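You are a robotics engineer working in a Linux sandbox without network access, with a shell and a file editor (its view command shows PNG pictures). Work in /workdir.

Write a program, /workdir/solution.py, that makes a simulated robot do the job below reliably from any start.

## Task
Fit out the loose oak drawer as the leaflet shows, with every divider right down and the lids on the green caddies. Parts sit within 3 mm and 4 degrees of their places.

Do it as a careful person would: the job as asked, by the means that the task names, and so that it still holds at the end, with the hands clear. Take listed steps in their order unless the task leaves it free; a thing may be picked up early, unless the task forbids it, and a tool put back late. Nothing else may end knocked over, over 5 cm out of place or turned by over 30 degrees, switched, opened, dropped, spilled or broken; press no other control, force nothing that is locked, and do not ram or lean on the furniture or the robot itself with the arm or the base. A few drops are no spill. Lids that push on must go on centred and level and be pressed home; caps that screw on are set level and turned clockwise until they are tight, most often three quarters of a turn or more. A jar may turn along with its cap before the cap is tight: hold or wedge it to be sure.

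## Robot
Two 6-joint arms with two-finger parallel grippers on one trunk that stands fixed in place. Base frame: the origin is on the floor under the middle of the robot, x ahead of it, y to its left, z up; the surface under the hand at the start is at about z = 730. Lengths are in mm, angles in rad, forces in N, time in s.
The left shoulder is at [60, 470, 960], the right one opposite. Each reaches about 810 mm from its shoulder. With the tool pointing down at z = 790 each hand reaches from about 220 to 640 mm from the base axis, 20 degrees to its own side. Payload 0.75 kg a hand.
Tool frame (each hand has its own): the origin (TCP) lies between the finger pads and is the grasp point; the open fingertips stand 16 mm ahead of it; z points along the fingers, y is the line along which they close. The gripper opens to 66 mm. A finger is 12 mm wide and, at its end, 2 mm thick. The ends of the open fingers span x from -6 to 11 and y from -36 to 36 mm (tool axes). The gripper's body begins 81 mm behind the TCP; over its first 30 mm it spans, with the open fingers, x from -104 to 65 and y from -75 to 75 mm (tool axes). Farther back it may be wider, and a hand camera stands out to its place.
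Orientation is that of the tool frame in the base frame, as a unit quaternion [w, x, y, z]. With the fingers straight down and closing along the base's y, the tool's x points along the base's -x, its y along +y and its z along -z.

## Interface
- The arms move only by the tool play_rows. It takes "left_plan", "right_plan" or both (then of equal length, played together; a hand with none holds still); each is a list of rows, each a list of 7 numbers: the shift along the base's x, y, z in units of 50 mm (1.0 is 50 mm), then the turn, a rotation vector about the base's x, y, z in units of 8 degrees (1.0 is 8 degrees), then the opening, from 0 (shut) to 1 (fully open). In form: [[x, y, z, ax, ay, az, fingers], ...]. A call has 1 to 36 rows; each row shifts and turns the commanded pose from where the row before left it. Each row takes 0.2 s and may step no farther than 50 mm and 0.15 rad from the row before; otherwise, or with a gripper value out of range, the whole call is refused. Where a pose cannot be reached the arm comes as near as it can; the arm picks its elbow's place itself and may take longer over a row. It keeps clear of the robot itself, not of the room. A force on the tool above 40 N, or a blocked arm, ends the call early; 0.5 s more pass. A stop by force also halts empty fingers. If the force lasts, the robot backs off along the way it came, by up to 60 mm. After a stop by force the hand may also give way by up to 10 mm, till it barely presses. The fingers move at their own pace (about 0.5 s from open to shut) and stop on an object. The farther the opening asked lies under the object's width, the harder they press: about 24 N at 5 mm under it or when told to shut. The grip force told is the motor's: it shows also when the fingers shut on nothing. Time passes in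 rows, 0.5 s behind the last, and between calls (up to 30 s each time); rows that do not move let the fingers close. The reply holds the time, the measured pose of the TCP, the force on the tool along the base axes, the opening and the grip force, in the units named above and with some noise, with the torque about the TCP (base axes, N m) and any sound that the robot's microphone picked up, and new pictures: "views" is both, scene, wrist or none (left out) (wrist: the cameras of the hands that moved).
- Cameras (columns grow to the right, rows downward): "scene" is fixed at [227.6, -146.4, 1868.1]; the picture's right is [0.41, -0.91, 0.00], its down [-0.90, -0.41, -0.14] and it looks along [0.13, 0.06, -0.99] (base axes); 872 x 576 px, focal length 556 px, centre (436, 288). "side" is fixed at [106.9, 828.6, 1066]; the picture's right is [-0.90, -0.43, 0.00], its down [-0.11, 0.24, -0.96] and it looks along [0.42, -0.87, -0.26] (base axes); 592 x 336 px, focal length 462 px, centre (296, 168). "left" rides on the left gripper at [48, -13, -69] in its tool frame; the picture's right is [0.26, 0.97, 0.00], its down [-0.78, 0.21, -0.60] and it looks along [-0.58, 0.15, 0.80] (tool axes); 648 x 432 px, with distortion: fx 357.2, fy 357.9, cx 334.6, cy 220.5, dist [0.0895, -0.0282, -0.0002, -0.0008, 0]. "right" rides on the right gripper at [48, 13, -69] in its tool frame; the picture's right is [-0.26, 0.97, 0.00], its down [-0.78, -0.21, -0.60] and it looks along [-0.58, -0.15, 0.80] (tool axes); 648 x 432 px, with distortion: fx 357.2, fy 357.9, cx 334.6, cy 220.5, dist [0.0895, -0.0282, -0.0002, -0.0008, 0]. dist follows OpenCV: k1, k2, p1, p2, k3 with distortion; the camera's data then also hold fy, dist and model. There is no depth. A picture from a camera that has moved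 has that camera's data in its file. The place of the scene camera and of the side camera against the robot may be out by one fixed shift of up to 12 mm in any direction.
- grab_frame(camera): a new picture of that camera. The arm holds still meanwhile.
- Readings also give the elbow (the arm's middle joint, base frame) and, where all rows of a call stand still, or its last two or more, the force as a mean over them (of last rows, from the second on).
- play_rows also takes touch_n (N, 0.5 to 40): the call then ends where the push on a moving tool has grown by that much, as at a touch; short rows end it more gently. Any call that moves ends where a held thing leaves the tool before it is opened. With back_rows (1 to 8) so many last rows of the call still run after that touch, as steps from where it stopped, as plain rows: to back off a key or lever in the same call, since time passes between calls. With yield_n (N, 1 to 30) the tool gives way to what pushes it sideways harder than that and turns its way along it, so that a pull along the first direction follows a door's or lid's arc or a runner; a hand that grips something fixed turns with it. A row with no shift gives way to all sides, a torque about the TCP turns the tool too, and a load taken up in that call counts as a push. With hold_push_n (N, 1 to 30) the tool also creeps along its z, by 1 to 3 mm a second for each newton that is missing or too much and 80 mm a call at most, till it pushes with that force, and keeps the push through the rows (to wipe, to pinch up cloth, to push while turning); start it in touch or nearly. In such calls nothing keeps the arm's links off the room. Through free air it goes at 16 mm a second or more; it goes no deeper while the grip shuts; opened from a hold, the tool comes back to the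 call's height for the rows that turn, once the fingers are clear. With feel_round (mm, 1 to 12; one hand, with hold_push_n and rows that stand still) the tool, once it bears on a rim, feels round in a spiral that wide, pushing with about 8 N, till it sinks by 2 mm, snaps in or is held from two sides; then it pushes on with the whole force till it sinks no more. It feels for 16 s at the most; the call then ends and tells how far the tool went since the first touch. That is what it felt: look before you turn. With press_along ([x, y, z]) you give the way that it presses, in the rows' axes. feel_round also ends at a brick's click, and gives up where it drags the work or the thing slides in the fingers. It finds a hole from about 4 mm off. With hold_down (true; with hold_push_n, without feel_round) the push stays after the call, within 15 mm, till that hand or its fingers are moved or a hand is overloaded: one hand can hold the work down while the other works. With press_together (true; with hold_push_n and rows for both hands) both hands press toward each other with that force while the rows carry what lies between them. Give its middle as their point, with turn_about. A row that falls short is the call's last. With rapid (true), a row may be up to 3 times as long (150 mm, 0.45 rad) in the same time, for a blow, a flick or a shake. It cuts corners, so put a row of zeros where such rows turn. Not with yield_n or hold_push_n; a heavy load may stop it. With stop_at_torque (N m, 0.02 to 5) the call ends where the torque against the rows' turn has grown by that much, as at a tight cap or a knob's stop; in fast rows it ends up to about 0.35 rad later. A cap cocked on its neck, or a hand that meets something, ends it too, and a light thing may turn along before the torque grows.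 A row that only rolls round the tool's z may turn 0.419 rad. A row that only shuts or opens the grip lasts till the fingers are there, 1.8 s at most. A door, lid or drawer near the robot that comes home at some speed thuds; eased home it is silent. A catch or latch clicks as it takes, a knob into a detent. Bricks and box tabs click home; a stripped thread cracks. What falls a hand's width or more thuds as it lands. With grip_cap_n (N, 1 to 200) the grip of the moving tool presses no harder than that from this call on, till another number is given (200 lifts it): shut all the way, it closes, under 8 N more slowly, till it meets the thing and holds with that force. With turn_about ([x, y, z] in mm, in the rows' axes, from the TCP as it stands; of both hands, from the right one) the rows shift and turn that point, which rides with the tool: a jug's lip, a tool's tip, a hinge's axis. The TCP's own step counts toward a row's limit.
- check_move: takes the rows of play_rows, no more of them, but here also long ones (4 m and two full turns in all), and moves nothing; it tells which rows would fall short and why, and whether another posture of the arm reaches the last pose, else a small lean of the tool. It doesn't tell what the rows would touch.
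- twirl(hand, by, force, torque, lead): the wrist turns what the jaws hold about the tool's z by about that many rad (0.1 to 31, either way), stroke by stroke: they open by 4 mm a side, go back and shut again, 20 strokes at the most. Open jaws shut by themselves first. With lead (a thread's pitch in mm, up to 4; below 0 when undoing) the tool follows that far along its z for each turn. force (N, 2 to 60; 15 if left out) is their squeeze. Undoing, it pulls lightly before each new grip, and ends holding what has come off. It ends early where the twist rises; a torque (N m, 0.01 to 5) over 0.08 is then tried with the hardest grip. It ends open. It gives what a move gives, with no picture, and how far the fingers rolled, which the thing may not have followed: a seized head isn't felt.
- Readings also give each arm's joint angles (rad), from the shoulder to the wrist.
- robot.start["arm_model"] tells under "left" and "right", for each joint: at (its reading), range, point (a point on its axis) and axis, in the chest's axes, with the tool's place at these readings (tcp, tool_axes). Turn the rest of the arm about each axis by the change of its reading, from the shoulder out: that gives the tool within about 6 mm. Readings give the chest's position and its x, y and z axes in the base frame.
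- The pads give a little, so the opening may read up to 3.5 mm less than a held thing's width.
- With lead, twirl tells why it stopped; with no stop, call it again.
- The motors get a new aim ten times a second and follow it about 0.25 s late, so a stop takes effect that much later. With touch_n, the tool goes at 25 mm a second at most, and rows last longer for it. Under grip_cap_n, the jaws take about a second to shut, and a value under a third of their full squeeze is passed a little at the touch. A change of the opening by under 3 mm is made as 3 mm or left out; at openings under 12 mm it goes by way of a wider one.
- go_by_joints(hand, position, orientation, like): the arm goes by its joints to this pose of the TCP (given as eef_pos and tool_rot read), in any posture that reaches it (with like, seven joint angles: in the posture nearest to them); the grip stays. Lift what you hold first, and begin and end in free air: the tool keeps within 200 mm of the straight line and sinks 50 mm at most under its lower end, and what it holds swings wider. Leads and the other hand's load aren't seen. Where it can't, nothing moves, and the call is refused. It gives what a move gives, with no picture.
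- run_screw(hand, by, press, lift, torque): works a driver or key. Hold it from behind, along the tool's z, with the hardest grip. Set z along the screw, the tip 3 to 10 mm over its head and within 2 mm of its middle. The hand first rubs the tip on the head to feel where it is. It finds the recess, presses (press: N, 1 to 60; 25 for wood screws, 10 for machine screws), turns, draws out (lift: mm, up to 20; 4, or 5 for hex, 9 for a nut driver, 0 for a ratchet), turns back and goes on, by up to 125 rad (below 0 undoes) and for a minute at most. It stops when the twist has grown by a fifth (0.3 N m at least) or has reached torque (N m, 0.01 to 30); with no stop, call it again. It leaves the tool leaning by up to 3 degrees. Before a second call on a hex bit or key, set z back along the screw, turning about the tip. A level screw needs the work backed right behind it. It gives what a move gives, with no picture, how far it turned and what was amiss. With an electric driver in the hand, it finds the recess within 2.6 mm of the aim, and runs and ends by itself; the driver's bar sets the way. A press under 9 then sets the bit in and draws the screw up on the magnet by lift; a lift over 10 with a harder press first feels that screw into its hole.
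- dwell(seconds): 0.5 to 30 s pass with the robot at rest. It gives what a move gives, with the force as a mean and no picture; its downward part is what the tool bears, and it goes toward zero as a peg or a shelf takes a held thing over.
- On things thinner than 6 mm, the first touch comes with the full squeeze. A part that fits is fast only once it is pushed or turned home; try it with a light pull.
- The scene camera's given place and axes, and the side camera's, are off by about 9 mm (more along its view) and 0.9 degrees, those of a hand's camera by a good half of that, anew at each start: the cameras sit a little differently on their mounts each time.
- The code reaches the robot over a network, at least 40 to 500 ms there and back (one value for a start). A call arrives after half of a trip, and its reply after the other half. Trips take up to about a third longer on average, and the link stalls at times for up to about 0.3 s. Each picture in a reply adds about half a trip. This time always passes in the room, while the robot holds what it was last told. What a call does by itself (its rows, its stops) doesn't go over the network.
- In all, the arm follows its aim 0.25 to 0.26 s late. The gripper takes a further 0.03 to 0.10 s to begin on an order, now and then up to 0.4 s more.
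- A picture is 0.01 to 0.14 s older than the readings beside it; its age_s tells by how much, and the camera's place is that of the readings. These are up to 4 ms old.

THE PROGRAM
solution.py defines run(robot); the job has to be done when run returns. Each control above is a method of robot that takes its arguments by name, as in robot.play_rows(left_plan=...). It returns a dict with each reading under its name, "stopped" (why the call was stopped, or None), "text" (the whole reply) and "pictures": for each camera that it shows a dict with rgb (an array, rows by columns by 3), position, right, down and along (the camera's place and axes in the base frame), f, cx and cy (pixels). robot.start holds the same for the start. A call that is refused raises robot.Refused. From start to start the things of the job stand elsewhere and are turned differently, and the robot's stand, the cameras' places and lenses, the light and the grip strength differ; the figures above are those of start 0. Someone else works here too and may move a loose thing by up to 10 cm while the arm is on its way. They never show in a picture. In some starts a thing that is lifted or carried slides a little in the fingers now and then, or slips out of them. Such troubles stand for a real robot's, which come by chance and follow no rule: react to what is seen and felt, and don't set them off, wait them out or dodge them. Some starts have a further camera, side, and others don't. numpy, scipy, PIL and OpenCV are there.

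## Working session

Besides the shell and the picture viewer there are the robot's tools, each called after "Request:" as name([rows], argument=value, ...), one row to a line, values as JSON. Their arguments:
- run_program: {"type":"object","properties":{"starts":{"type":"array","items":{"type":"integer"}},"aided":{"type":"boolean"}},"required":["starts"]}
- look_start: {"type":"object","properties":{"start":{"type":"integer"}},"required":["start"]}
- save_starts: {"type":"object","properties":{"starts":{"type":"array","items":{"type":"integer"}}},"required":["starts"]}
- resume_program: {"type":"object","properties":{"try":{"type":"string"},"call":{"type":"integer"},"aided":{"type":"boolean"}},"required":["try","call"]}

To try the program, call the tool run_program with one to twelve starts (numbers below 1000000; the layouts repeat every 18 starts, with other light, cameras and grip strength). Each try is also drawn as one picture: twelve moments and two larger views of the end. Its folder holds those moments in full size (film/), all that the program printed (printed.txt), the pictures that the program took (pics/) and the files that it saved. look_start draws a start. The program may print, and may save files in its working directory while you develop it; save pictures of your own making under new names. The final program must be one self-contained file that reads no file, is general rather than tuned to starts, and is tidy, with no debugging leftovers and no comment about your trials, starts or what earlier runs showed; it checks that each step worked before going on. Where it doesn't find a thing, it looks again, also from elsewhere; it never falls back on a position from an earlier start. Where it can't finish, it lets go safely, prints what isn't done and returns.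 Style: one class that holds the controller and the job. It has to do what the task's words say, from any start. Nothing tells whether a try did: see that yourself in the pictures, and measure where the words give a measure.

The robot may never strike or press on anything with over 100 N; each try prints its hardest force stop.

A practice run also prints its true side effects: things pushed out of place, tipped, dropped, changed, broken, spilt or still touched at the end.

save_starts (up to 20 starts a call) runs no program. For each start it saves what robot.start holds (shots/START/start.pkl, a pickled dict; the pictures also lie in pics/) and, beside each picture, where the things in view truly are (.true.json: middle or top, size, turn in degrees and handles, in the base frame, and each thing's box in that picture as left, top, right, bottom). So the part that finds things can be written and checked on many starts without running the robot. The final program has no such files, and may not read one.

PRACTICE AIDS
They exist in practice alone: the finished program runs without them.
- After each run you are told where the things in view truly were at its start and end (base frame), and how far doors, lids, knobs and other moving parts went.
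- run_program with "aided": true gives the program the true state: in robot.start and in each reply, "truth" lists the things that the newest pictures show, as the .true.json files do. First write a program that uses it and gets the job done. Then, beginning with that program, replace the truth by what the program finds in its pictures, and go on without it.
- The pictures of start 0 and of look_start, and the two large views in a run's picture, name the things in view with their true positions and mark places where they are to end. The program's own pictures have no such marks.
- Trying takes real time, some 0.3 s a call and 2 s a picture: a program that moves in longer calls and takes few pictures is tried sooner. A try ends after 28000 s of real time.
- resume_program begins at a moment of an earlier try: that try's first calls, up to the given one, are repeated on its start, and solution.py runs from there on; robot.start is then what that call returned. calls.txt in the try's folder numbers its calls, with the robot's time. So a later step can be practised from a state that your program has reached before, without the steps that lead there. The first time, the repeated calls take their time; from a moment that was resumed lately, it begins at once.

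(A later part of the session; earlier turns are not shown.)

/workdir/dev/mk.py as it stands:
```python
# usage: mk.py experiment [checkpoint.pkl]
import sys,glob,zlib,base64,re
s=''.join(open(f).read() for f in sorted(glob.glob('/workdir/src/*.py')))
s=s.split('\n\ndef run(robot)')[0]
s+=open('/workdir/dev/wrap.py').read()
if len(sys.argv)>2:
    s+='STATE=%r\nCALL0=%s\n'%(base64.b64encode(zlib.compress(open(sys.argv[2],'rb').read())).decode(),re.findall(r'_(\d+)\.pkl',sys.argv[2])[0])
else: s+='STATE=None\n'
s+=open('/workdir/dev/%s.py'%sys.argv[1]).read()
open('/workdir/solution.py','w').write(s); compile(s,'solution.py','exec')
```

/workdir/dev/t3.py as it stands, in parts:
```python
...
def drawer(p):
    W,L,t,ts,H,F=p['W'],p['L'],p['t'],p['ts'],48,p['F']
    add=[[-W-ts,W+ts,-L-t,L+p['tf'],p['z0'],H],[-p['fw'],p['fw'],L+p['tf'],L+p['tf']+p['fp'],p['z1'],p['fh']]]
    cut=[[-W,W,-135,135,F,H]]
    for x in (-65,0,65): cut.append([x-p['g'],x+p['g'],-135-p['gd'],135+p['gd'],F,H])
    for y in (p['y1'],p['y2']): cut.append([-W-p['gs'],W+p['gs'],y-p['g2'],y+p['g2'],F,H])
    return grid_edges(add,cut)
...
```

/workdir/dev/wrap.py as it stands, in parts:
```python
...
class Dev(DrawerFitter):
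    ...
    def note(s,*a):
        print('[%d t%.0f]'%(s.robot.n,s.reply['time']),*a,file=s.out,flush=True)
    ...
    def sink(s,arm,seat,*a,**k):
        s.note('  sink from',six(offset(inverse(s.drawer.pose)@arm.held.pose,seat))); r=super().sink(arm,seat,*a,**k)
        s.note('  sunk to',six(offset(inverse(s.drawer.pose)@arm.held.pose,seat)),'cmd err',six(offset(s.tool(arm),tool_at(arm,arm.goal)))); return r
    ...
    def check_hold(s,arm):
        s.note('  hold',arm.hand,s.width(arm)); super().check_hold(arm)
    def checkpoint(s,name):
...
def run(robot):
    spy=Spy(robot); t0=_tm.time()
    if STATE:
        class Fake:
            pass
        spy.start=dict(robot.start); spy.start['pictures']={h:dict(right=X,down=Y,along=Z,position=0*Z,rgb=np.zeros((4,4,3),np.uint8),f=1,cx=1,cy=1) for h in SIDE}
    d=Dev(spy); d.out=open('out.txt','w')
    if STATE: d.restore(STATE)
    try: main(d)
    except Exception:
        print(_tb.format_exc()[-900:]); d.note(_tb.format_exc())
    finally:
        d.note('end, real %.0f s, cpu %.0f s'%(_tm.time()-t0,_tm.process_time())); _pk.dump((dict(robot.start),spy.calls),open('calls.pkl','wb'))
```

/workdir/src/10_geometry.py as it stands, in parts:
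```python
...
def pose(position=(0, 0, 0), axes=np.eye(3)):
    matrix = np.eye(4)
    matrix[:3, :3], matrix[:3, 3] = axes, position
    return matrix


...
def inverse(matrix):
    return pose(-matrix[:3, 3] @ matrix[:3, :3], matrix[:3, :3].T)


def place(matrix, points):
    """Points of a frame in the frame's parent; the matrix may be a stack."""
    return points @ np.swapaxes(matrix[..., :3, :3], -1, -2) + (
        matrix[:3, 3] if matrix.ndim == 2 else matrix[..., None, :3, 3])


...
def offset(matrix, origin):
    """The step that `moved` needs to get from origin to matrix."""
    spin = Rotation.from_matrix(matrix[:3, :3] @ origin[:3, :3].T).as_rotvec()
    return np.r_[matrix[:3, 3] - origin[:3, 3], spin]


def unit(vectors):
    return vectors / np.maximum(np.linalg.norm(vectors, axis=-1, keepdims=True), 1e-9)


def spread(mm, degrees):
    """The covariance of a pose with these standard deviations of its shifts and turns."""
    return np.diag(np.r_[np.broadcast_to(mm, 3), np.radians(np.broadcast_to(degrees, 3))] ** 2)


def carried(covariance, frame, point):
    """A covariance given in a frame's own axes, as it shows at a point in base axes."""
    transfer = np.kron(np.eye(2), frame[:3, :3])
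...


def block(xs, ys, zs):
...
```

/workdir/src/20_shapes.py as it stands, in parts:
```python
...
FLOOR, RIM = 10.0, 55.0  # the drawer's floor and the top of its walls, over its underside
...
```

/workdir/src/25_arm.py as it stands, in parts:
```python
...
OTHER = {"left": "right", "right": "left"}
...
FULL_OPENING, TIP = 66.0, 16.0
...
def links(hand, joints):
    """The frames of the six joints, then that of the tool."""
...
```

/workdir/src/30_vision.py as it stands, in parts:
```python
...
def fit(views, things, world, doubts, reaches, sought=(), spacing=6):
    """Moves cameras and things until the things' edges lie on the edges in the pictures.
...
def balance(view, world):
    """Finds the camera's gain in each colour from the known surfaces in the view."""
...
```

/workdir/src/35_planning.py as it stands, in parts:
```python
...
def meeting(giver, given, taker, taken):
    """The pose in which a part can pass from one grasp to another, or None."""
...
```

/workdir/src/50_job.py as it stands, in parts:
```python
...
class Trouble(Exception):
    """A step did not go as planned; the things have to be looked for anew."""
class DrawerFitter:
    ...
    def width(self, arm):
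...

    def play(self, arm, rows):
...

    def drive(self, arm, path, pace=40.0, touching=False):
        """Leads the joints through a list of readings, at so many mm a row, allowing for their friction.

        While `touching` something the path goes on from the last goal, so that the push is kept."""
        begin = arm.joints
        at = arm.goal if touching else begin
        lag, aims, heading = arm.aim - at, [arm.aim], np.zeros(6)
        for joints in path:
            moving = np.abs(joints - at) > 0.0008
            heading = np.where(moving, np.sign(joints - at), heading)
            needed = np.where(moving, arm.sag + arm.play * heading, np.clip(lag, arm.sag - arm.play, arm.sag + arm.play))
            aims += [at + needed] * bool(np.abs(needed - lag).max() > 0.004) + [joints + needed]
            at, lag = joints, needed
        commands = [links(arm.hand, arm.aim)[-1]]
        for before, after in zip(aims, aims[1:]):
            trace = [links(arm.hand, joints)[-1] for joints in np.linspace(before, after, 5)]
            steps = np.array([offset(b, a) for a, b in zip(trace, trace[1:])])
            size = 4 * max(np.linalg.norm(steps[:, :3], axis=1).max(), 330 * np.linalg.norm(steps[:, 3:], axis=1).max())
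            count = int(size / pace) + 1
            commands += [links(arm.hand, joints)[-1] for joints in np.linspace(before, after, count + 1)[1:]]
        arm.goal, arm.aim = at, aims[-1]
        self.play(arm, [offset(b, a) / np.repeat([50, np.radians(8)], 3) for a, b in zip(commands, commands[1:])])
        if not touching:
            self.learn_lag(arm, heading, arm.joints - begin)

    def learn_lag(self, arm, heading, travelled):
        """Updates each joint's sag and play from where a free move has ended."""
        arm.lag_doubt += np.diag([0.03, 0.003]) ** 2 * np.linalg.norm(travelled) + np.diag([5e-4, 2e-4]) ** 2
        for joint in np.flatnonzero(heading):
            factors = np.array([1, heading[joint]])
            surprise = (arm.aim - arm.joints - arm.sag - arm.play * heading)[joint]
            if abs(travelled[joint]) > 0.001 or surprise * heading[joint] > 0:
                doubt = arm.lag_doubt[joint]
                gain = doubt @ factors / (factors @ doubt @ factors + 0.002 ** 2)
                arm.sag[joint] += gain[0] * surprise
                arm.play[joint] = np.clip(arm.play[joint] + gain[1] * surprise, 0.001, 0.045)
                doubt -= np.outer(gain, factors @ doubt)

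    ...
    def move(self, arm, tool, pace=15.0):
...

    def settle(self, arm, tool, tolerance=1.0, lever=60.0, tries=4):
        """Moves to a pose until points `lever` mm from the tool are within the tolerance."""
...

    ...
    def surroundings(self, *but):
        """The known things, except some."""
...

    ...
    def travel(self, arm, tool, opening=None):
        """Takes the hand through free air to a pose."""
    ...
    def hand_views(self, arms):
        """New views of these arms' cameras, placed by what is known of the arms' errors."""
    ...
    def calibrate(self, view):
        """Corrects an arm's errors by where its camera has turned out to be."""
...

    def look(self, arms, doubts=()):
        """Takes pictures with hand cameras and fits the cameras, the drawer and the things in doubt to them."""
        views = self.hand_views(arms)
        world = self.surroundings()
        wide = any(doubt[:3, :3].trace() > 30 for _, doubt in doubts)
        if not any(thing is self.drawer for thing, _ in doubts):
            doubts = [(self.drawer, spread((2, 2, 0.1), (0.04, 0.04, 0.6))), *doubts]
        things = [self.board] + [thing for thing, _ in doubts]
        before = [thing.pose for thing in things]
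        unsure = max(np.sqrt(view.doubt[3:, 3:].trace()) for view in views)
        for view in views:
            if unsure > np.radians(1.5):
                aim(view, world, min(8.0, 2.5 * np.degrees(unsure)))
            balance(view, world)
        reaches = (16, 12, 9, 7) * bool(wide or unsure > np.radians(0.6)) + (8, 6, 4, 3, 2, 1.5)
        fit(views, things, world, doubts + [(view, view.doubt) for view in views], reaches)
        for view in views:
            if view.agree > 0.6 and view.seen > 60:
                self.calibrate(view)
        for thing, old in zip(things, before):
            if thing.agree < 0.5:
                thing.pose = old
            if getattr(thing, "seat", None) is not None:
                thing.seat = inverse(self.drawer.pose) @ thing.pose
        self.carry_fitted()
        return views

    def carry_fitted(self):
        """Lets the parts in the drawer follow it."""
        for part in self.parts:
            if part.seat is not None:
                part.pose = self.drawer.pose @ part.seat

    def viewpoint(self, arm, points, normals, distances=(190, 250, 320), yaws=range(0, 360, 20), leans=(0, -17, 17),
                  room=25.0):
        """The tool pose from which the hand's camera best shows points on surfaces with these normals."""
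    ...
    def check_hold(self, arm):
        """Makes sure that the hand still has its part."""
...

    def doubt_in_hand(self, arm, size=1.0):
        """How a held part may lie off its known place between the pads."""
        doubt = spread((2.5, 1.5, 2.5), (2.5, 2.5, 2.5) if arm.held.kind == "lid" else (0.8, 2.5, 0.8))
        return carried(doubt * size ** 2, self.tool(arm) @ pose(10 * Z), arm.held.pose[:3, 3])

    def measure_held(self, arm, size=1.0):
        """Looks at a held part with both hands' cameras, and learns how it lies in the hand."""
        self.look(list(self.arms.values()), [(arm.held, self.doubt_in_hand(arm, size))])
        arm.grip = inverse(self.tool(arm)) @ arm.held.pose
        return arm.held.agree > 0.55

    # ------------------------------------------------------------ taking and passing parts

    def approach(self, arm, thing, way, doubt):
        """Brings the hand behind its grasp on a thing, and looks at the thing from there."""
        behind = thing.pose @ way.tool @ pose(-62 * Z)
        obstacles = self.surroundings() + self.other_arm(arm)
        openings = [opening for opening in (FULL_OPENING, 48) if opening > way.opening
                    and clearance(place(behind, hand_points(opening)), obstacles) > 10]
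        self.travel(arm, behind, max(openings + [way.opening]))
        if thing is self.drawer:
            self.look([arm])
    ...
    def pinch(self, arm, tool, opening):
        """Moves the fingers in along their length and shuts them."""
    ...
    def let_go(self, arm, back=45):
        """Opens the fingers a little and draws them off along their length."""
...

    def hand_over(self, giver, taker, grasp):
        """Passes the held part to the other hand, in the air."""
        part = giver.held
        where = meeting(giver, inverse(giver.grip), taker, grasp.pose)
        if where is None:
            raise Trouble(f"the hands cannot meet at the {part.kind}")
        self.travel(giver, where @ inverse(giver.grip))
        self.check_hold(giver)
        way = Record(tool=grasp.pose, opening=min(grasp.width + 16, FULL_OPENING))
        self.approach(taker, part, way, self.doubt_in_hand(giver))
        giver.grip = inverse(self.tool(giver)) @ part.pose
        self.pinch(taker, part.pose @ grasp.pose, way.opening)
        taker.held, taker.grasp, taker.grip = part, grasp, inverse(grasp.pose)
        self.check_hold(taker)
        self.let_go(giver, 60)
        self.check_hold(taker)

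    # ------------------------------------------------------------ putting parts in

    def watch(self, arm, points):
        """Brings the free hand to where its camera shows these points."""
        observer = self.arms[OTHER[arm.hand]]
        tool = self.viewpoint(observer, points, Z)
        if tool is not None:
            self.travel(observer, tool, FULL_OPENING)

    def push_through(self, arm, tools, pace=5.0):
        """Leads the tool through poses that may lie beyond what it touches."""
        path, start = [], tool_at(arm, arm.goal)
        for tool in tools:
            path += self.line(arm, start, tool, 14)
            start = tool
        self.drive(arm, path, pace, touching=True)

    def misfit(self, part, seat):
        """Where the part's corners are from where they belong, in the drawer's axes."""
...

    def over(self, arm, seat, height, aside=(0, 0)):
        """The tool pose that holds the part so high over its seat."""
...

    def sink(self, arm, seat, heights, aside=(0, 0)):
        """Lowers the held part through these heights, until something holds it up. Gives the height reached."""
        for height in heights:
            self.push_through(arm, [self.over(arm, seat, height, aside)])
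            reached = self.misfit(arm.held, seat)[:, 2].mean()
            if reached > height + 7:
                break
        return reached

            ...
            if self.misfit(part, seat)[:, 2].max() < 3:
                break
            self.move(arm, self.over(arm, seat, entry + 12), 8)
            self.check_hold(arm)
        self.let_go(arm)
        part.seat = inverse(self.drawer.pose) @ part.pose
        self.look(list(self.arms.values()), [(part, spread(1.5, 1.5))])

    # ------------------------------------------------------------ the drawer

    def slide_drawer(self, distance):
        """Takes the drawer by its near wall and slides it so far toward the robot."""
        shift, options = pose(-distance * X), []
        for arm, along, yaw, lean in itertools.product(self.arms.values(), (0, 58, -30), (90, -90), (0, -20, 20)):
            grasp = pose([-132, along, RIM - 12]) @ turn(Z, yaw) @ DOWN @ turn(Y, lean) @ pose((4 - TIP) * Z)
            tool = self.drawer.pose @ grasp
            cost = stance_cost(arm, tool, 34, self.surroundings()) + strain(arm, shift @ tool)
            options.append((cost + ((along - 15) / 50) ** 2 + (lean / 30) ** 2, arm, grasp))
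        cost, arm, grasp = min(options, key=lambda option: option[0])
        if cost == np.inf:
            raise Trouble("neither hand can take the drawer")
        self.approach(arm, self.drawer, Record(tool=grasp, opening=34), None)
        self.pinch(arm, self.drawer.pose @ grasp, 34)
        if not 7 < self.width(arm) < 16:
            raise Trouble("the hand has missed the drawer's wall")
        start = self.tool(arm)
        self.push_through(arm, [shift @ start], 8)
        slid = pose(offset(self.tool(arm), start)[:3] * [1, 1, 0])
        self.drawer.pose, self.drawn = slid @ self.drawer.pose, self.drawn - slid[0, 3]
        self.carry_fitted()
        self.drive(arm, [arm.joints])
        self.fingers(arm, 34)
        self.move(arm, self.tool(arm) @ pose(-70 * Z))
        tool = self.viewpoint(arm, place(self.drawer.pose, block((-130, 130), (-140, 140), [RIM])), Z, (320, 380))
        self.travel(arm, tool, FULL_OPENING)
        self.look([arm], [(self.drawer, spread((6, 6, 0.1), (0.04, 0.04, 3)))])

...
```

```bash
cd /workdir && python3 - <<'EOF'
s=open('src/50_job.py').read()
def rep(a,b,n=1):
    global s
    assert s.count(a)>=1,a
    s=s.replace(a,b)
def between(a,b,new):
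    global s
    i=s.index(a); j=s.index(b,i); s=s[:i]+new+s[j:]
between("    def drive(","    def learn_lag(",'''    def drive(self, arm, path, pace=40.0, touching=False):
        """Leads the joints through a list of readings, at so many mm a row, allowing for their friction.

        While `touching` something the path goes on from the last goal, so that the push is kept."""
        begin = arm.joints
        at = arm.goal if touching else begin
        lag, legs, heading = arm.aim - at, [], np.zeros(6)
        for joints in path:
            moving = np.abs(joints - at) > 0.0008
            heading = np.where(moving, np.sign(joints - at), heading)
            needed = np.where(moving, arm.sag + arm.play * heading, np.clip(lag, arm.sag - arm.play, arm.sag + arm.play))
            legs += [(at + needed, max(pace, 30))] * bool(np.abs(needed - lag).max() > 0.004) + [(joints + needed, pace)]
            at, lag = joints, needed
        commands = [links(arm.hand, arm.aim)[-1]]
        for aim, speed in legs:
            trace = [links(arm.hand, joints)[-1] for joints in np.linspace(arm.aim, aim, 5)]
            steps = np.array([offset(b, a) for a, b in zip(trace, trace[1:])])
            size = 4 * max(np.linalg.norm(steps[:, :3], axis=1).max(), 330 * np.linalg.norm(steps[:, 3:], axis=1).max())
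            commands += [links(arm.hand, joints)[-1] for joints in np.linspace(arm.aim, aim, int(size / speed) + 2)[1:]]
            arm.aim = aim
        arm.goal = at
        self.play(arm, [offset(b, a) / np.repeat([50, np.radians(8)], 3) for a, b in zip(commands, commands[1:])])
        if not touching:
            self.learn_lag(arm, heading, arm.joints - begin)

''')
between("    def look(","    def carry_fitted(",'''    def look(self, arms, doubts=()):
        """Takes pictures with hand cameras and fits the cameras, the drawer and the things in doubt to them."""
        views = self.hand_views(arms)
        world = self.surroundings()
        if not any(thing is self.drawer for thing, _ in doubts):
            doubts = [(self.drawer, spread((3, 3, 0.1), (0.04, 0.04, 0.9))), *doubts]
        things = [thing for thing, _ in doubts]
        before = [thing.pose for thing in things]
        unsure = max(np.degrees(np.sqrt(view.doubt[3:, 3:].trace())) for view in views)
        for view in views:
            if unsure > 1.5:
                aim(view, world, min(8.0, 2.5 * unsure))
            balance(view, world)
        fit(views, [self.board] + things, world, [*doubts, *((view, view.doubt) for view in views)],
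            (16, 12, 9, 7) * bool(unsure > 0.6) + (6, 4, 3, 2, 1.5, 1.5), things if unsure < 0.6 else ())
        for view in views:
            if view.agree > 0.65 and view.seen > 60:
                self.calibrate(view)
        for thing, old in zip(things, before):
            if thing.agree < 0.5:
                thing.pose = old
            if getattr(thing, "seat", None) is not None:
                thing.seat = inverse(self.drawer.pose) @ thing.pose
        self.carry_fitted()
        return views

''')
between("    def doubt_in_hand(","    # ------------------------------------------------------------ taking",'''    def doubt_in_hand(self, arm, size=1.0):
        """How a held part may lie off its known place between the pads."""
        doubt = spread((3, 1.2, 4), (1.5, 4, 3) if arm.held.kind == "lid" else (0.8, 4, 0.8))
        return carried(doubt * size ** 2, self.tool(arm) @ pose(10 * Z), arm.held.pose[:3, 3])

    def measure_held(self, arm, others=()):
        """Looks at a held part with both hands' cameras, and learns how it lies in the hand."""
        self.look(list(self.arms.values()), [(arm.held, self.doubt_in_hand(arm)), *others])
        self.check_hold(arm)
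        arm.grip = inverse(self.tool(arm)) @ arm.held.pose

    def watch(self, arm):
        """Brings the free hand to where its camera shows the part that this one holds."""
        observer, box = self.arms[OTHER[arm.hand]], arm.held.shape.solids[0]
        points = block(np.linspace(*box[:, 0], 4), *box.T[1:])
        normals = unit(unit((points - box.mean(0)) / np.ptp(box, axis=0) ** 2) @ arm.held.pose[:3, :3].T + 0.7 * Z)
        tool = self.viewpoint(observer, place(arm.held.pose, points), normals, leans=(0, -17, 17, 34))
        if tool is not None:
            self.travel(observer, tool, FULL_OPENING)

''')
between("    def hand_over(","    # ------------------------------------------------------------ putting",'''    def hand_over(self, giver, taker, grasp):
        """Passes the held part to the other hand, in the air."""
        part = giver.held
        where = meeting(giver, inverse(giver.grip), taker, grasp.pose)
        if where is None:
            raise Trouble(f"the hands cannot meet at the {part.kind}")
        self.travel(giver, where @ inverse(giver.grip))
        self.watch(giver)
        self.measure_held(giver)
        self.move(giver, where @ inverse(giver.grip))
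        opening = min(grasp.width + 18, FULL_OPENING)
        self.travel(taker, part.pose @ grasp.pose @ pose(-60 * Z), opening)
        self.check_hold(giver)
        self.pinch(taker, part.pose @ grasp.pose, opening)
        taker.held, taker.grasp, taker.grip = part, grasp, inverse(grasp.pose)
        self.check_hold(taker)
        self.let_go(giver, 60)
        self.check_hold(taker)

''')
between("    def watch(self, arm, points)","    def push_through","")
between("    def sink(","    # ------------------------------------------------------------ the drawer",'''    def sink(self, arm, seat, top, bottom, radius):
        """Lowers the held part between two heights over its seat, circling so that it finds its way in."""
        count = int((top - bottom) / 1.4) + 1 if radius else 0
        tools = [self.over(arm, seat, top - (top - bottom) * k / count, radius * np.array(aside))
                 for k, aside in zip(range(count), itertools.cycle(((1, 1), (-1, 1), (-1, -1), (1, -1))))]
        self.push_through(arm, tools + [self.over(arm, seat, bottom)], 7)

    def put_in(self, arm, seat):
        """Lowers the held part into its seat, under the eye of the other hand, and lets it go."""
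        part = arm.held
        level = 12.0 if part.kind == "lid" else RIM - FLOOR + 4
        self.travel(arm, self.over(arm, seat, level + 30))
        self.check_hold(arm)
        self.watch(arm)
        self.measure_held(arm)
        blocked, radius = True, 2.0
        for _ in range(12):
            if blocked:
                self.settle(arm, self.over(arm, seat, level + 5), 2.0, part.shape.bounds[1, 0], 2)
                self.measure_held(arm)
                self.settle(arm, self.over(arm, seat, level + 1), 1.0, part.shape.bounds[1, 0], 3)
            goal = level - 18 if level > 20 else -9
            self.sink(arm, seat, level, goal, radius if level > 20 or blocked else 0)
            self.measure_held(arm)
            highest = self.misfit(part, seat)[:, 2].max()
            if goal < 0 and highest < 4:
                break
            blocked = highest > max(goal, 0) + 7 or goal < 0
            level, radius = (highest + 4, min(radius + 0.7, 3.5)) if blocked else (goal, radius)
        self.let_go(arm)
        part.seat = inverse(self.drawer.pose) @ part.pose
        self.look(list(self.arms.values()), [(part, spread(1.5, 1.5))])

''')
rep('''        self.push_through(arm, [shift @ start], 8)
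        slid = pose(offset(self.tool(arm), start)[:3] * [1, 1, 0])
        self.drawer.pose, self.drawn = slid @ self.drawer.pose, self.drawn - slid[0, 3]
        self.carry_fitted()
        self.drive(arm, [arm.joints])
''','''        way, asked = np.sign(distance), 0.0
        for _ in range(5):
            lacking = abs(distance) + 18 + way * offset(self.tool(arm), start)[0]
            if lacking < 8 or asked > abs(distance) + 75:
                break
            asked += min(lacking, abs(distance) + 80 - asked)
            self.push_through(arm, [pose(-way * asked * X) @ start], 10)
        self.drive(arm, [arm.joints])
        slid = pose(offset(self.tool(arm), start)[:3] * [1, 1, 0])
        self.drawer.pose, self.drawn = slid @ self.drawer.pose, self.drawn - slid[0, 3]
        self.carry_fitted()
''')
open('src/50_job.py','w').write(s)
s=open('dev/wrap.py').read()
rep("s.note('  sink from',","s.note('  sink',np.round(a,1),'from',")
open('dev/wrap.py','w').write(s)
EOF
python3 dev/mk.py x5 && timeout 100 python3 dev/fake.py 0; grep -v "look#\|moved" fake/out.txt | cut -c1-150 | head -30
```

```text
[20 t47] PLAN one-slot divider [0. 0.] cost 5.7 slide 0 (('left', 84), ('right', 147)) [498. 128. 755.] lean 14 cpu 4.1
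[29 t60]   hold left 8.895604232328026
[32 t70]   hold left 8.895604232328026
[34 t78]   hold left 8.895604232328026
[40 t84]   hold right 9.556899895307907
[43 t87]   hold right 9.556899895307907
[43 t87] PUT one-slot divider right
[44 t90]   hold right 9.556899895307907
[46 t96]   hold right 9.556899895307907
[46 t96]     est [ 0.  -0.  78.9 -0.  -0.1 -0. ] no truth grip [-0.1  0.  -0.1  0.  -0.   0. ]
[48 t98]   hold right 9.556899895307907
[48 t98]     est [-0.2  0.  54.1  0.1  0.   0. ] no truth grip [-0.   0.1 -0.1  0.  -0.   0. ]
[49 t99]   sink [49. 31.  2.] from [ 0.2 -0.2 49.9 -0.  -0.1 -0.1]
[50 t105]   sunk to [-0.1 -0.1 31.1  0.   0.   0.1] cmd err [ 0.1 -0.1 -0.   0.   0.   0.1]
[51 t106]   hold right 9.556899895307907
[51 t106]     est [-0.1 -0.2 31.   0.1  0.   0.1] no truth grip [ 0.   0.1 -0.1  0.   0.   0. ]
[51 t106]   sink [31. 13.  2.] from [-0.1 -0.2 31.   0.1  0.   0.1]
[52 t112]   sunk to [-0.  -0.1 13.   0.1  0.   0.1] cmd err [ 0.1 -0.1 -0.1  0.1  0.   0.1]
[53 t113]   hold right 9.556899895307907
[53 t113]     est [ 0.1 -0.1 13.   0.1  0.   0.1] no truth grip [ 0.   0.1 -0.1  0.   0.   0. ]
[53 t113]   sink [13. -9.  0.] from [ 0.1 -0.1 13.   0.1  0.   0.1]
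[54 t114]   sunk to [-0.1 -0.2 -9.1 -0.   0.1  0.1] cmd err [ 0.1 -0.2 -0.  -0.   0.1  0.1]
[55 t115]   hold right 9.556899895307907
[55 t115]     est [-0.2 -0.2 -9.1 -0.   0.1  0.1] no truth grip [ 0.   0.1 -0.1  0.   0.   0. ]
[59 t119] DONE one-slot divider est [-0.   0.  -9.1 -0.   0.1  0.1] no truth
[59 t119] PLAN lane divider [65.  0.] cost 3.3 slide 0 (('left', 72), ('right', 105)) [467. 220. 759.] lean 12 cpu 1.3
[68 t132]   hold left 7.0344890761725
[72 t148]   hold left 7.0344890761725
[74 t151]   hold left 7.0344890761725
[80 t156]   hold right 7.0100219978396545
```

```bash
cd /workdir && python3 - <<'EOF'
s=open('src/50_job.py').read()
s=s.replace("goal = level - 18 if level > 20 else -9","goal = level - 14 if level > 14 else -9").replace("radius if level > 20 or blocked else 0","radius if goal > 0 or blocked else 0").replace("highest > max(goal, 0) + 7 or goal < 0","highest > goal + 6")
open('src/50_job.py','w').write(s)
s=open('dev/wrap.py').read()
s=s.replace("print(_tb.format_exc()[-900:]);","print(_tb.format_exc()[-120:]);").replace("        s.note('  hold',arm.hand,s.width(arm)); super().check_hold(arm)","        if abs(s.width(arm)+1.5-arm.grasp.width)>2: s.note('  hold',arm.hand,s.width(arm))\n        super().check_hold(arm)")
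open('dev/wrap.py','w').write(s)
s=open('dev/replay.py').read().replace("sol.py","solution.py"); open('dev/replay.py','w').write(s)
EOF
cmp runs/015_start0/sol.py runs/015_start0/solution.py; python3 dev/mk.py x5
```

```text
(no output)
```

Request:
run_program(starts=[0,2,5,12], aided=true)

```text
start 0: the program ran to its end; ended at 781 s after 320 calls; force stops 0; side effects: none; picture: runs/019_start0/film.png
truly, at the start (base frame, mm): lane divider middle [467.0, 275.0, 759.0], turned 0.0 degrees; one-slot divider middle [498.0, 128.0, 755.0], turned -174.0 degrees; lane divider middle [467.0, 220.0, 759.0], turned 0.0 degrees; long walnut divider middle [545.0, 362.0, 755.0], turned -150.0 degrees; short walnut divider middle [580.0, -315.0, 759.0], turned 0.0 degrees; short walnut divider middle [605.0, -461.0, 755.0], turned -97.0 degrees; painted caddy middle [355.0, -452.0, 768.0], turned -87.0 degrees; walnut caddy middle [352.0, -531.0, 768.0], turned 116.0 degrees; walnut caddy middle [421.0, -309.0, 768.0], turned 156.0 degrees; painted caddy middle [324.0, -367.0, 768.0], turned -99.0 degrees; caddy lid middle [430.0, -498.0, 754.0], turned -90.0 degrees; caddy lid middle [545.0, -475.0, 754.0], turned -82.0 degrees; loose oak drawer middle [470.0, -75.0, 789.0], turned 180.0 degrees; drawer kit board middle [475.0, -90.0, 741.0], turned -90.0 degrees
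truly, at the end (base frame, mm): lane divider middle [403.0, -102.0, 765.0], turned -92.0 degrees; one-slot divider middle [468.0, -104.0, 765.0], turned -92.0 degrees; lane divider middle [533.0, -105.0, 765.0], turned -92.0 degrees; long walnut divider middle [466.0, -178.0, 765.0], turned -2.0 degrees; short walnut divider middle [377.0, -71.0, 765.0], turned -2.0 degrees; short walnut divider middle [562.0, -77.0, 765.0], turned 178.0 degrees; painted caddy middle [360.0, -452.0, 768.0], turned -87.0 degrees; walnut caddy middle [352.0, -531.0, 768.0], turned 116.0 degrees; walnut caddy middle [421.0, -309.0, 768.0], turned 156.0 degrees; painted caddy middle [324.0, -367.0, 768.0], turned -99.0 degrees; caddy lid middle [430.0, -498.0, 754.0], turned -90.0 degrees; caddy lid middle [545.0, -475.0, 754.0], turned -82.0 degrees; loose oak drawer middle [469.0, -80.0, 789.0], turned 178.0 degrees; drawer kit board middle [475.0, -90.0, 741.0], turned -90.0 degrees; cross screwdriver middle [730.0, -401.0, 831.0], turned -90.0 degrees; tool block middle [730.0, -360.0, 765.0], turned -90.0 degrees
truly, parts that move: way bar (green end pushed in: it drives in; red: o slides from -5 (shut) to 5 (open) mm: 5 at the start, 5 to 5 on the way, 5 at the end; electric cross screwdriver shaft turns from 0 (shut) to 360 (open) degrees: 0 at the start, 0 to 0 on the way, 0 at the end
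rm was stopped: stopped in row 6 (right hand): the held thing left the tool; the commanded pose is now the measured one

start 2: the program ran to its end; ended at 272 s after 99 calls; force stops 0; side effects: drawer lane is still touched; picture: runs/019_start2/film.png
truly, at the start (base frame, mm): lane divider middle [417.0, 425.0, 759.0], turned 0.0 degrees; one-slot divider middle [417.0, 315.0, 759.0], turned 0.0 degrees; lane divider middle [417.0, 370.0, 759.0], turned 0.0 degrees; long walnut divider middle [417.0, 480.0, 759.0], turned 0.0 degrees; short walnut divider middle [582.0, -159.0, 755.0], turned 60.0 degrees; short walnut divider middle [474.0, -254.0, 755.0], turned -40.0 degrees; painted caddy middle [291.0, -231.0, 768.0], turned -71.0 degrees; walnut caddy middle [305.0, -327.0, 768.0], turned -19.0 degrees; walnut caddy middle [372.0, -214.0, 768.0], turned -159.0 degrees; painted caddy middle [527.0, -419.0, 765.0], turned -123.0 degrees; caddy lid middle [398.0, -366.0, 754.0], turned 137.0 degrees; caddy lid middle [495.0, -325.0, 754.0], turned -82.0 degrees; loose oak drawer middle [420.0, 76.0, 789.0], turned -180.0 degrees; drawer kit board middle [425.0, 60.0, 741.0], turned -90.0 degrees; electric cross screwdriver middle [679.0, -167.0, 889.0], turned -90.0 degrees
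truly, at the end (base frame, mm): lane divider middle [354.0, 51.0, 841.0], turned -89.0 degrees; one-slot divider middle [421.0, 52.0, 765.0], turned -90.0 degrees; lane divider middle [485.0, 51.0, 765.0], turned -90.0 degrees; long walnut divider middle [417.0, 480.0, 759.0], turned 0.0 degrees; short walnut divider middle [582.0, -159.0, 755.0], turned 60.0 degrees; short walnut divider middle [474.0, -254.0, 755.0], turned -40.0 degrees; painted caddy middle [291.0, -231.0, 768.0], turned -71.0 degrees; walnut caddy middle [305.0, -327.0, 768.0], turned -19.0 degrees; walnut caddy middle [372.0, -214.0, 768.0], turned -159.0 degrees; painted caddy middle [527.0, -419.0, 765.0], turned -123.0 degrees; caddy lid middle [398.0, -366.0, 754.0], turned 137.0 degrees; caddy lid middle [495.0, -325.0, 754.0], turned -82.0 degrees; loose oak drawer middle [420.0, 75.0, 789.0], turned -180.0 degrees; drawer kit board middle [425.0, 60.0, 741.0], turned -90.0 degrees; electric cross screwdriver middle [679.0, -167.0, 889.0], turned -90.0 degrees; way bar (green end pushed in: it drives in; red: o middle [674.0, -167.0, 838.0], slid to 5.0 (shut -5.0, open 5.0)
truly, parts that move: way bar (green end pushed in: it drives in; red: o slides from -5 (shut) to 5 (open) mm: 5 at the start, 5 to 5 on the way, 5 at the end; electric cross screwdriver shaft turns from 0 (shut) to 360 (open) degrees: 0 at the start, 0 to 0 on the way, 0 at the end
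 stopped in row 8 (right hand): the arm was blocked (hand on the other arm); the commanded pose is now the measured one

start 5: the program ran to its end; ended at 321 s after 128 calls; force stops 0; side effects: none; picture: runs/019_start5/film.png
truly, at the start (base frame, mm): lane divider middle [517.0, 275.0, 759.0], turned 0.0 degrees; one-slot divider middle [517.0, 165.0, 759.0], turned 0.0 degrees; lane divider middle [517.0, 220.0, 759.0], turned 0.0 degrees; long walnut divider middle [597.0, 359.0, 755.0], turned 13.0 degrees; short walnut divider middle [565.0, -266.0, 755.0], turned 172.0 degrees; short walnut divider middle [633.0, -433.0, 755.0], turned 35.0 degrees; painted caddy middle [376.0, -308.0, 768.0], turned -7.0 degrees; walnut caddy middle [390.0, -452.0, 768.0], turned -31.0 degrees; walnut caddy middle [487.0, -469.0, 768.0], turned -83.0 degrees; painted caddy middle [550.0, -390.0, 768.0], turned -175.0 degrees; caddy lid middle [453.0, -545.0, 754.0], turned 79.0 degrees; caddy lid middle [649.0, -520.0, 754.0], turned -50.0 degrees; loose oak drawer middle [520.0, -75.0, 789.0], turned 180.0 degrees; drawer kit board middle [525.0, -90.0, 741.0], turned -90.0 degrees
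truly, at the end (base frame, mm): lane divider middle [517.0, 275.0, 759.0], turned 0.0 degrees; one-slot divider middle [513.0, -104.0, 765.0], turned -92.0 degrees; lane divider middle [578.0, -104.0, 765.0], turned -92.0 degrees; long walnut divider middle [597.0, 359.0, 755.0], turned 13.0 degrees; short walnut divider middle [565.0, -266.0, 755.0], turned 172.0 degrees; short walnut divider middle [633.0, -433.0, 755.0], turned 35.0 degrees; painted caddy middle [376.0, -308.0, 768.0], turned -7.0 degrees; walnut caddy middle [390.0, -452.0, 768.0], turned -31.0 degrees; walnut caddy middle [487.0, -469.0, 768.0], turned -83.0 degrees; painted caddy middle [550.0, -390.0, 768.0], turned -175.0 degrees; caddy lid middle [453.0, -545.0, 754.0], turned 79.0 degrees; caddy lid middle [649.0, -520.0, 754.0], turned -50.0 degrees; drawer kit board middle [525.0, -90.0, 741.0], turned -90.0 degrees; loose oak drawer middle [514.0, -79.0, 789.0], turned 178.0 degrees; way bar (green end pushed in: it drives in; red: o middle [774.0, -317.0, 838.0], slid to 5.0 (shut -5.0, open 5.0); electric cross screwdriver middle [779.0, -317.0, 889.0], turned -90.0 degrees
truly, parts that move: way bar (green end pushed in: it drives in; red: o slides from -5 (shut) to 5 (open) mm: 5 at the start, 5 to 5 on the way, 5 at the end; electric cross screwdriver shaft turns from 0 (shut) to 360 (open) degrees: 0 at the start, 0 to 0 on the way, 0 at the end
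ouble(f"the {arm.hand} hand does not hold the {kind}")
<run_path>.Trouble: the left hand does not hold the lane divider

start 12: the program ran to its end; ended at 754 s after 336 calls; force stops 0; side effects: none; picture: runs/019_start12/film.png
truly, at the start (base frame, mm): lane divider middle [468.0, 275.0, 759.0], turned 0.0 degrees; one-slot divider middle [468.0, 165.0, 759.0], turned 0.0 degrees; lane divider middle [468.0, 220.0, 759.0], turned 0.0 degrees; long walnut divider middle [550.0, 365.0, 755.0], turned 32.0 degrees; short walnut divider middle [505.0, -296.0, 755.0], turned -144.0 degrees; short walnut divider middle [537.0, -382.0, 755.0], turned 76.0 degrees; painted caddy middle [355.0, -315.0, 768.0], turned -86.0 degrees; walnut caddy middle [501.0, -548.0, 768.0], turned -2.0 degrees; walnut caddy middle [624.0, -521.0, 768.0], turned -9.0 degrees; painted caddy middle [420.0, -413.0, 768.0], turned 169.0 degrees; caddy lid middle [395.0, -513.0, 754.0], turned -145.0 degrees; caddy lid middle [545.0, -475.0, 754.0], turned -82.0 degrees; loose oak drawer middle [470.0, -75.0, 789.0], turned 180.0 degrees; drawer kit board middle [475.0, -90.0, 741.0], turned -90.0 degrees
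truly, at the end (base frame, mm): lane divider middle [263.0, -49.0, 765.0], turned -93.0 degrees; one-slot divider middle [328.0, -52.0, 765.0], turned -93.0 degrees; lane divider middle [393.0, -56.0, 765.0], turned -93.0 degrees; long walnut divider middle [324.0, -126.0, 765.0], turned -3.0 degrees; short walnut divider middle [505.0, -296.0, 755.0], turned -144.0 degrees; short walnut divider middle [423.0, -27.0, 765.0], turned 177.0 degrees; painted caddy middle [355.0, -315.0, 768.0], turned -86.0 degrees; walnut caddy middle [501.0, -548.0, 768.0], turned -2.0 degrees; walnut caddy middle [624.0, -521.0, 768.0], turned -9.0 degrees; painted caddy middle [420.0, -413.0, 768.0], turned 169.0 degrees; caddy lid middle [395.0, -513.0, 754.0], turned -145.0 degrees; caddy lid middle [545.0, -475.0, 754.0], turned -82.0 degrees; loose oak drawer middle [329.0, -29.0, 789.0], turned 177.0 degrees; drawer kit board middle [475.0, -90.0, 741.0], turned -90.0 degrees
truly, parts that move: way bar (green end pushed in: it drives in; red: o slides from -5 (shut) to 5 (open) mm: 5 at the start, 5 to 5 on the way, 5 at the end; electric cross screwdriver shaft turns from 0 (shut) to 360 (open) degrees: 0 at the start, 0 to 0 on the way, 0 at the end
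er
    raise Trouble("the hand has missed the drawer's wall")
<run_path>.Trouble: the hand has missed the drawer's wall
```

```bash
cd /workdir; for r in runs/019*; do echo $r; grep "PLAN\|DONE\|Trouble\|end, real" $r/out.txt | grep -v "raise" | cut -c1-150; done
```

```text
runs/019_start0
[20 t60] PLAN one-slot divider [0. 0.] cost 5.8 slide 0 (('left', 84), ('right', 147)) [498. 128. 755.] lean 14 cpu 3.9
[64 t167] DONE one-slot divider est [ 0.8  0.9 -0.5  0.2 -0.4 -0.1] TRUE [1.  0.5 0. ] yaw 0.0 tilt 0.0
[64 t167] PLAN lane divider [65.  0.] cost 3.3 slide 0 (('left', 72), ('right', 105)) [467. 220. 759.] lean 12 cpu 1.2
[165 t404] DONE lane divider est [-0.8 -0.   0.7  0.1  0.2  0.1] TRUE [-0.1 -1.2  0. ] yaw 0.0 tilt 0.0
[165 t404] PLAN lane divider [-65.   0.] cost 2.5 slide 0 (('left', 72),) [467. 275. 759.] lean 12 cpu 0.8
[202 t498] DONE lane divider est [-1.3  0.4 -4.  -1.8  0.1 -0.2] TRUE [-0.2  0.2  0. ] yaw 0.0 tilt 0.0
[202 t498] PLAN long divider [  0. -74.] cost 3.1 slide 0 (('left', 134), ('right', 88)) [545. 362. 755.] lean 24 cpu 1.4
[247 t608] DONE long divider est [ 0.3  0.7  0.9 -0.2 -0.1  0.2] TRUE [ 0.4 -0.5  0. ] yaw 0.0 tilt 0.0
[247 t608] PLAN short divider [92.5 30. ] cost 1.8 slide 0 (('right', 46),) [ 605. -461.  755.] lean 34 cpu 1.7
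[281 t695] DONE short divider est [ 2.  -0.8 -2.5 -0.6 -0.6 -0. ] TRUE [ 0.3 -0.3  0. ] yaw 0.0 tilt 0.0
[281 t695] PLAN short divider [-92.5  30. ] cost 0.2 slide 0 (('right', 37),) [ 580. -315.  759.] lean 0 cpu 0.7
[311 t763] DONE short divider est [-0.5 -0.3  0.1  0.7  1.2 -0.5] TRUE [ 0.2 -0.7  0. ] yaw 0.0 tilt 0.0
[311 t763] PLAN green caddy [  97.5 -106.5] cost 0.8 slide 0 (('right', 111),) [ 355. -452.  768.] lean 12 cpu 0.3
<run_path>.Trouble: the right arm was stopped: stopped in row 6 (right hand): the held thing left the tool; the commanded pose is now the measured one
[320 t780] end, real 1044 s, cpu 85 s
runs/019_start12
[22 t61] PLAN one-slot divider [0. 0.] cost 3.1 slide 90 (('left', 93),) [468. 165. 759.] lean 24 cpu 1.0
[39 t91] PLAN one-slot divider [0. 0.] cost 1.7 slide 0 (('left', 93),) [468. 165. 759.] lean 24 cpu 0.7
[93 t213] DONE one-slot divider est [  0.6 -16.2   0.4  -0.5  -0.5   0.2] TRUE [ 0.3 -1.5  0. ] yaw 0.0 tilt 0.0
[93 t213] PLAN lane divider [65.  0.] cost 3.2 slide 0 (('left', 72),) [468. 220. 759.] lean 12 cpu 1.1
[144 t347] DONE lane divider est [-0.  -0.9  0.4 -0.3 -0.6 -0.1] TRUE [ 0.4 -1.1  0. ] yaw 0.0 tilt 0.0
[144 t347] PLAN lane divider [-65.   0.] cost 1.6 slide 0 (('left', 69),) [468. 275. 759.] lean 0 cpu 0.7
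[246 t562] DONE lane divider est [-16.8  32.5  14.3   3.9   0.9   0.5] TRUE [0.1 1.1 0. ] yaw 0.0 tilt 0.0
[246 t562] PLAN long divider [  0. -74.] cost 3.8 slide 0 (('left', 76), ('right', 116)) [550. 365. 755.] lean 24 cpu 1.2
[294 t667] DONE long divider est [ 0.6  0.2  0.2  0.8 -0.5  0. ] TRUE [1.1 0.4 0. ] yaw 0.0 tilt 0.0
[294 t667] PLAN short divider [92.5 30. ] cost 1.0 slide 0 (('right', 57),) [ 537. -382.  755.] lean 12 cpu 1.6
[324 t734] DONE short divider est [-0.1 -0.8 -1.6  0.2 -0.1  0.4] TRUE [1.3 0.4 0. ] yaw 0.0 tilt 0.0
[324 t734] PLAN short divider [-92.5  30. ] cost 2.2 slide -108 (('right', 36),) [ 505. -296.  755.] lean 0 cpu 1.2
<run_path>.Trouble: the hand has missed the drawer's wall
[336 t754] end, real 1037 s, cpu 99 s
runs/019_start2
[24 t78] PLAN one-slot divider [0. 0.] cost 0.1 slide 0 (('left', 100),) [417. 315. 759.] lean 0 cpu 0.5
[56 t160] DONE one-slot divider est [ 0.9  0.1 -0.7 -0.2  0.  -0.2] TRUE [ 1.  -0.5  0. ] yaw 0.0 tilt 0.0
[56 t160] PLAN lane divider [65.  0.] cost 0.9 slide 0 (('left', 69),) [417. 370. 759.] lean 0 cpu 0.4
[88 t242] DONE lane divider est [ 0.7 -0.1 -1.  -0.  -0.4  0. ] TRUE [ 0.  -0.5  0. ] yaw 0.0 tilt 0.0
[88 t242] PLAN lane divider [-65.   0.] cost 0.0 slide 0 (('left', 85),) [417. 425. 759.] lean 0 cpu 0.3
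<run_path>.Trouble: the right arm was stopped: stopped in row 8 (right hand): the arm was blocked (hand on the other arm); the commanded pose is now t
[99 t272] end, real 297 s, cpu 25 s
runs/019_start5
[20 t60] PLAN one-slot divider [0. 0.] cost 3.2 slide 0 (('left', 92), ('right', 119)) [517. 165. 759.] lean 24 cpu 0.8
[72 t191] DONE one-slot divider est [ 1.7  3.4 -3.1  1.7 -0.6  0.5] TRUE [-0.1 -1.5  0. ] yaw 0.0 tilt 0.0
[72 t191] PLAN lane divider [65.  0.] cost 3.9 slide 0 (('left', 93), ('right', 120)) [517. 220. 759.] lean 24 cpu 1.1
[115 t294] DONE lane divider est [ 0.4  0.6 -0.2  0.4 -0.6  0.1] TRUE [-0.2  0.7  0. ] yaw 0.0 tilt 0.0
[115 t294] PLAN lane divider [-65.   0.] cost 3.1 slide 0 (('left', 32), ('right', 85)) [517. 275. 759.] lean 45 cpu 0.8
<run_path>.Trouble: the left hand does not hold the lane divider
[128 t320] end, real 373 s, cpu 32 s
```

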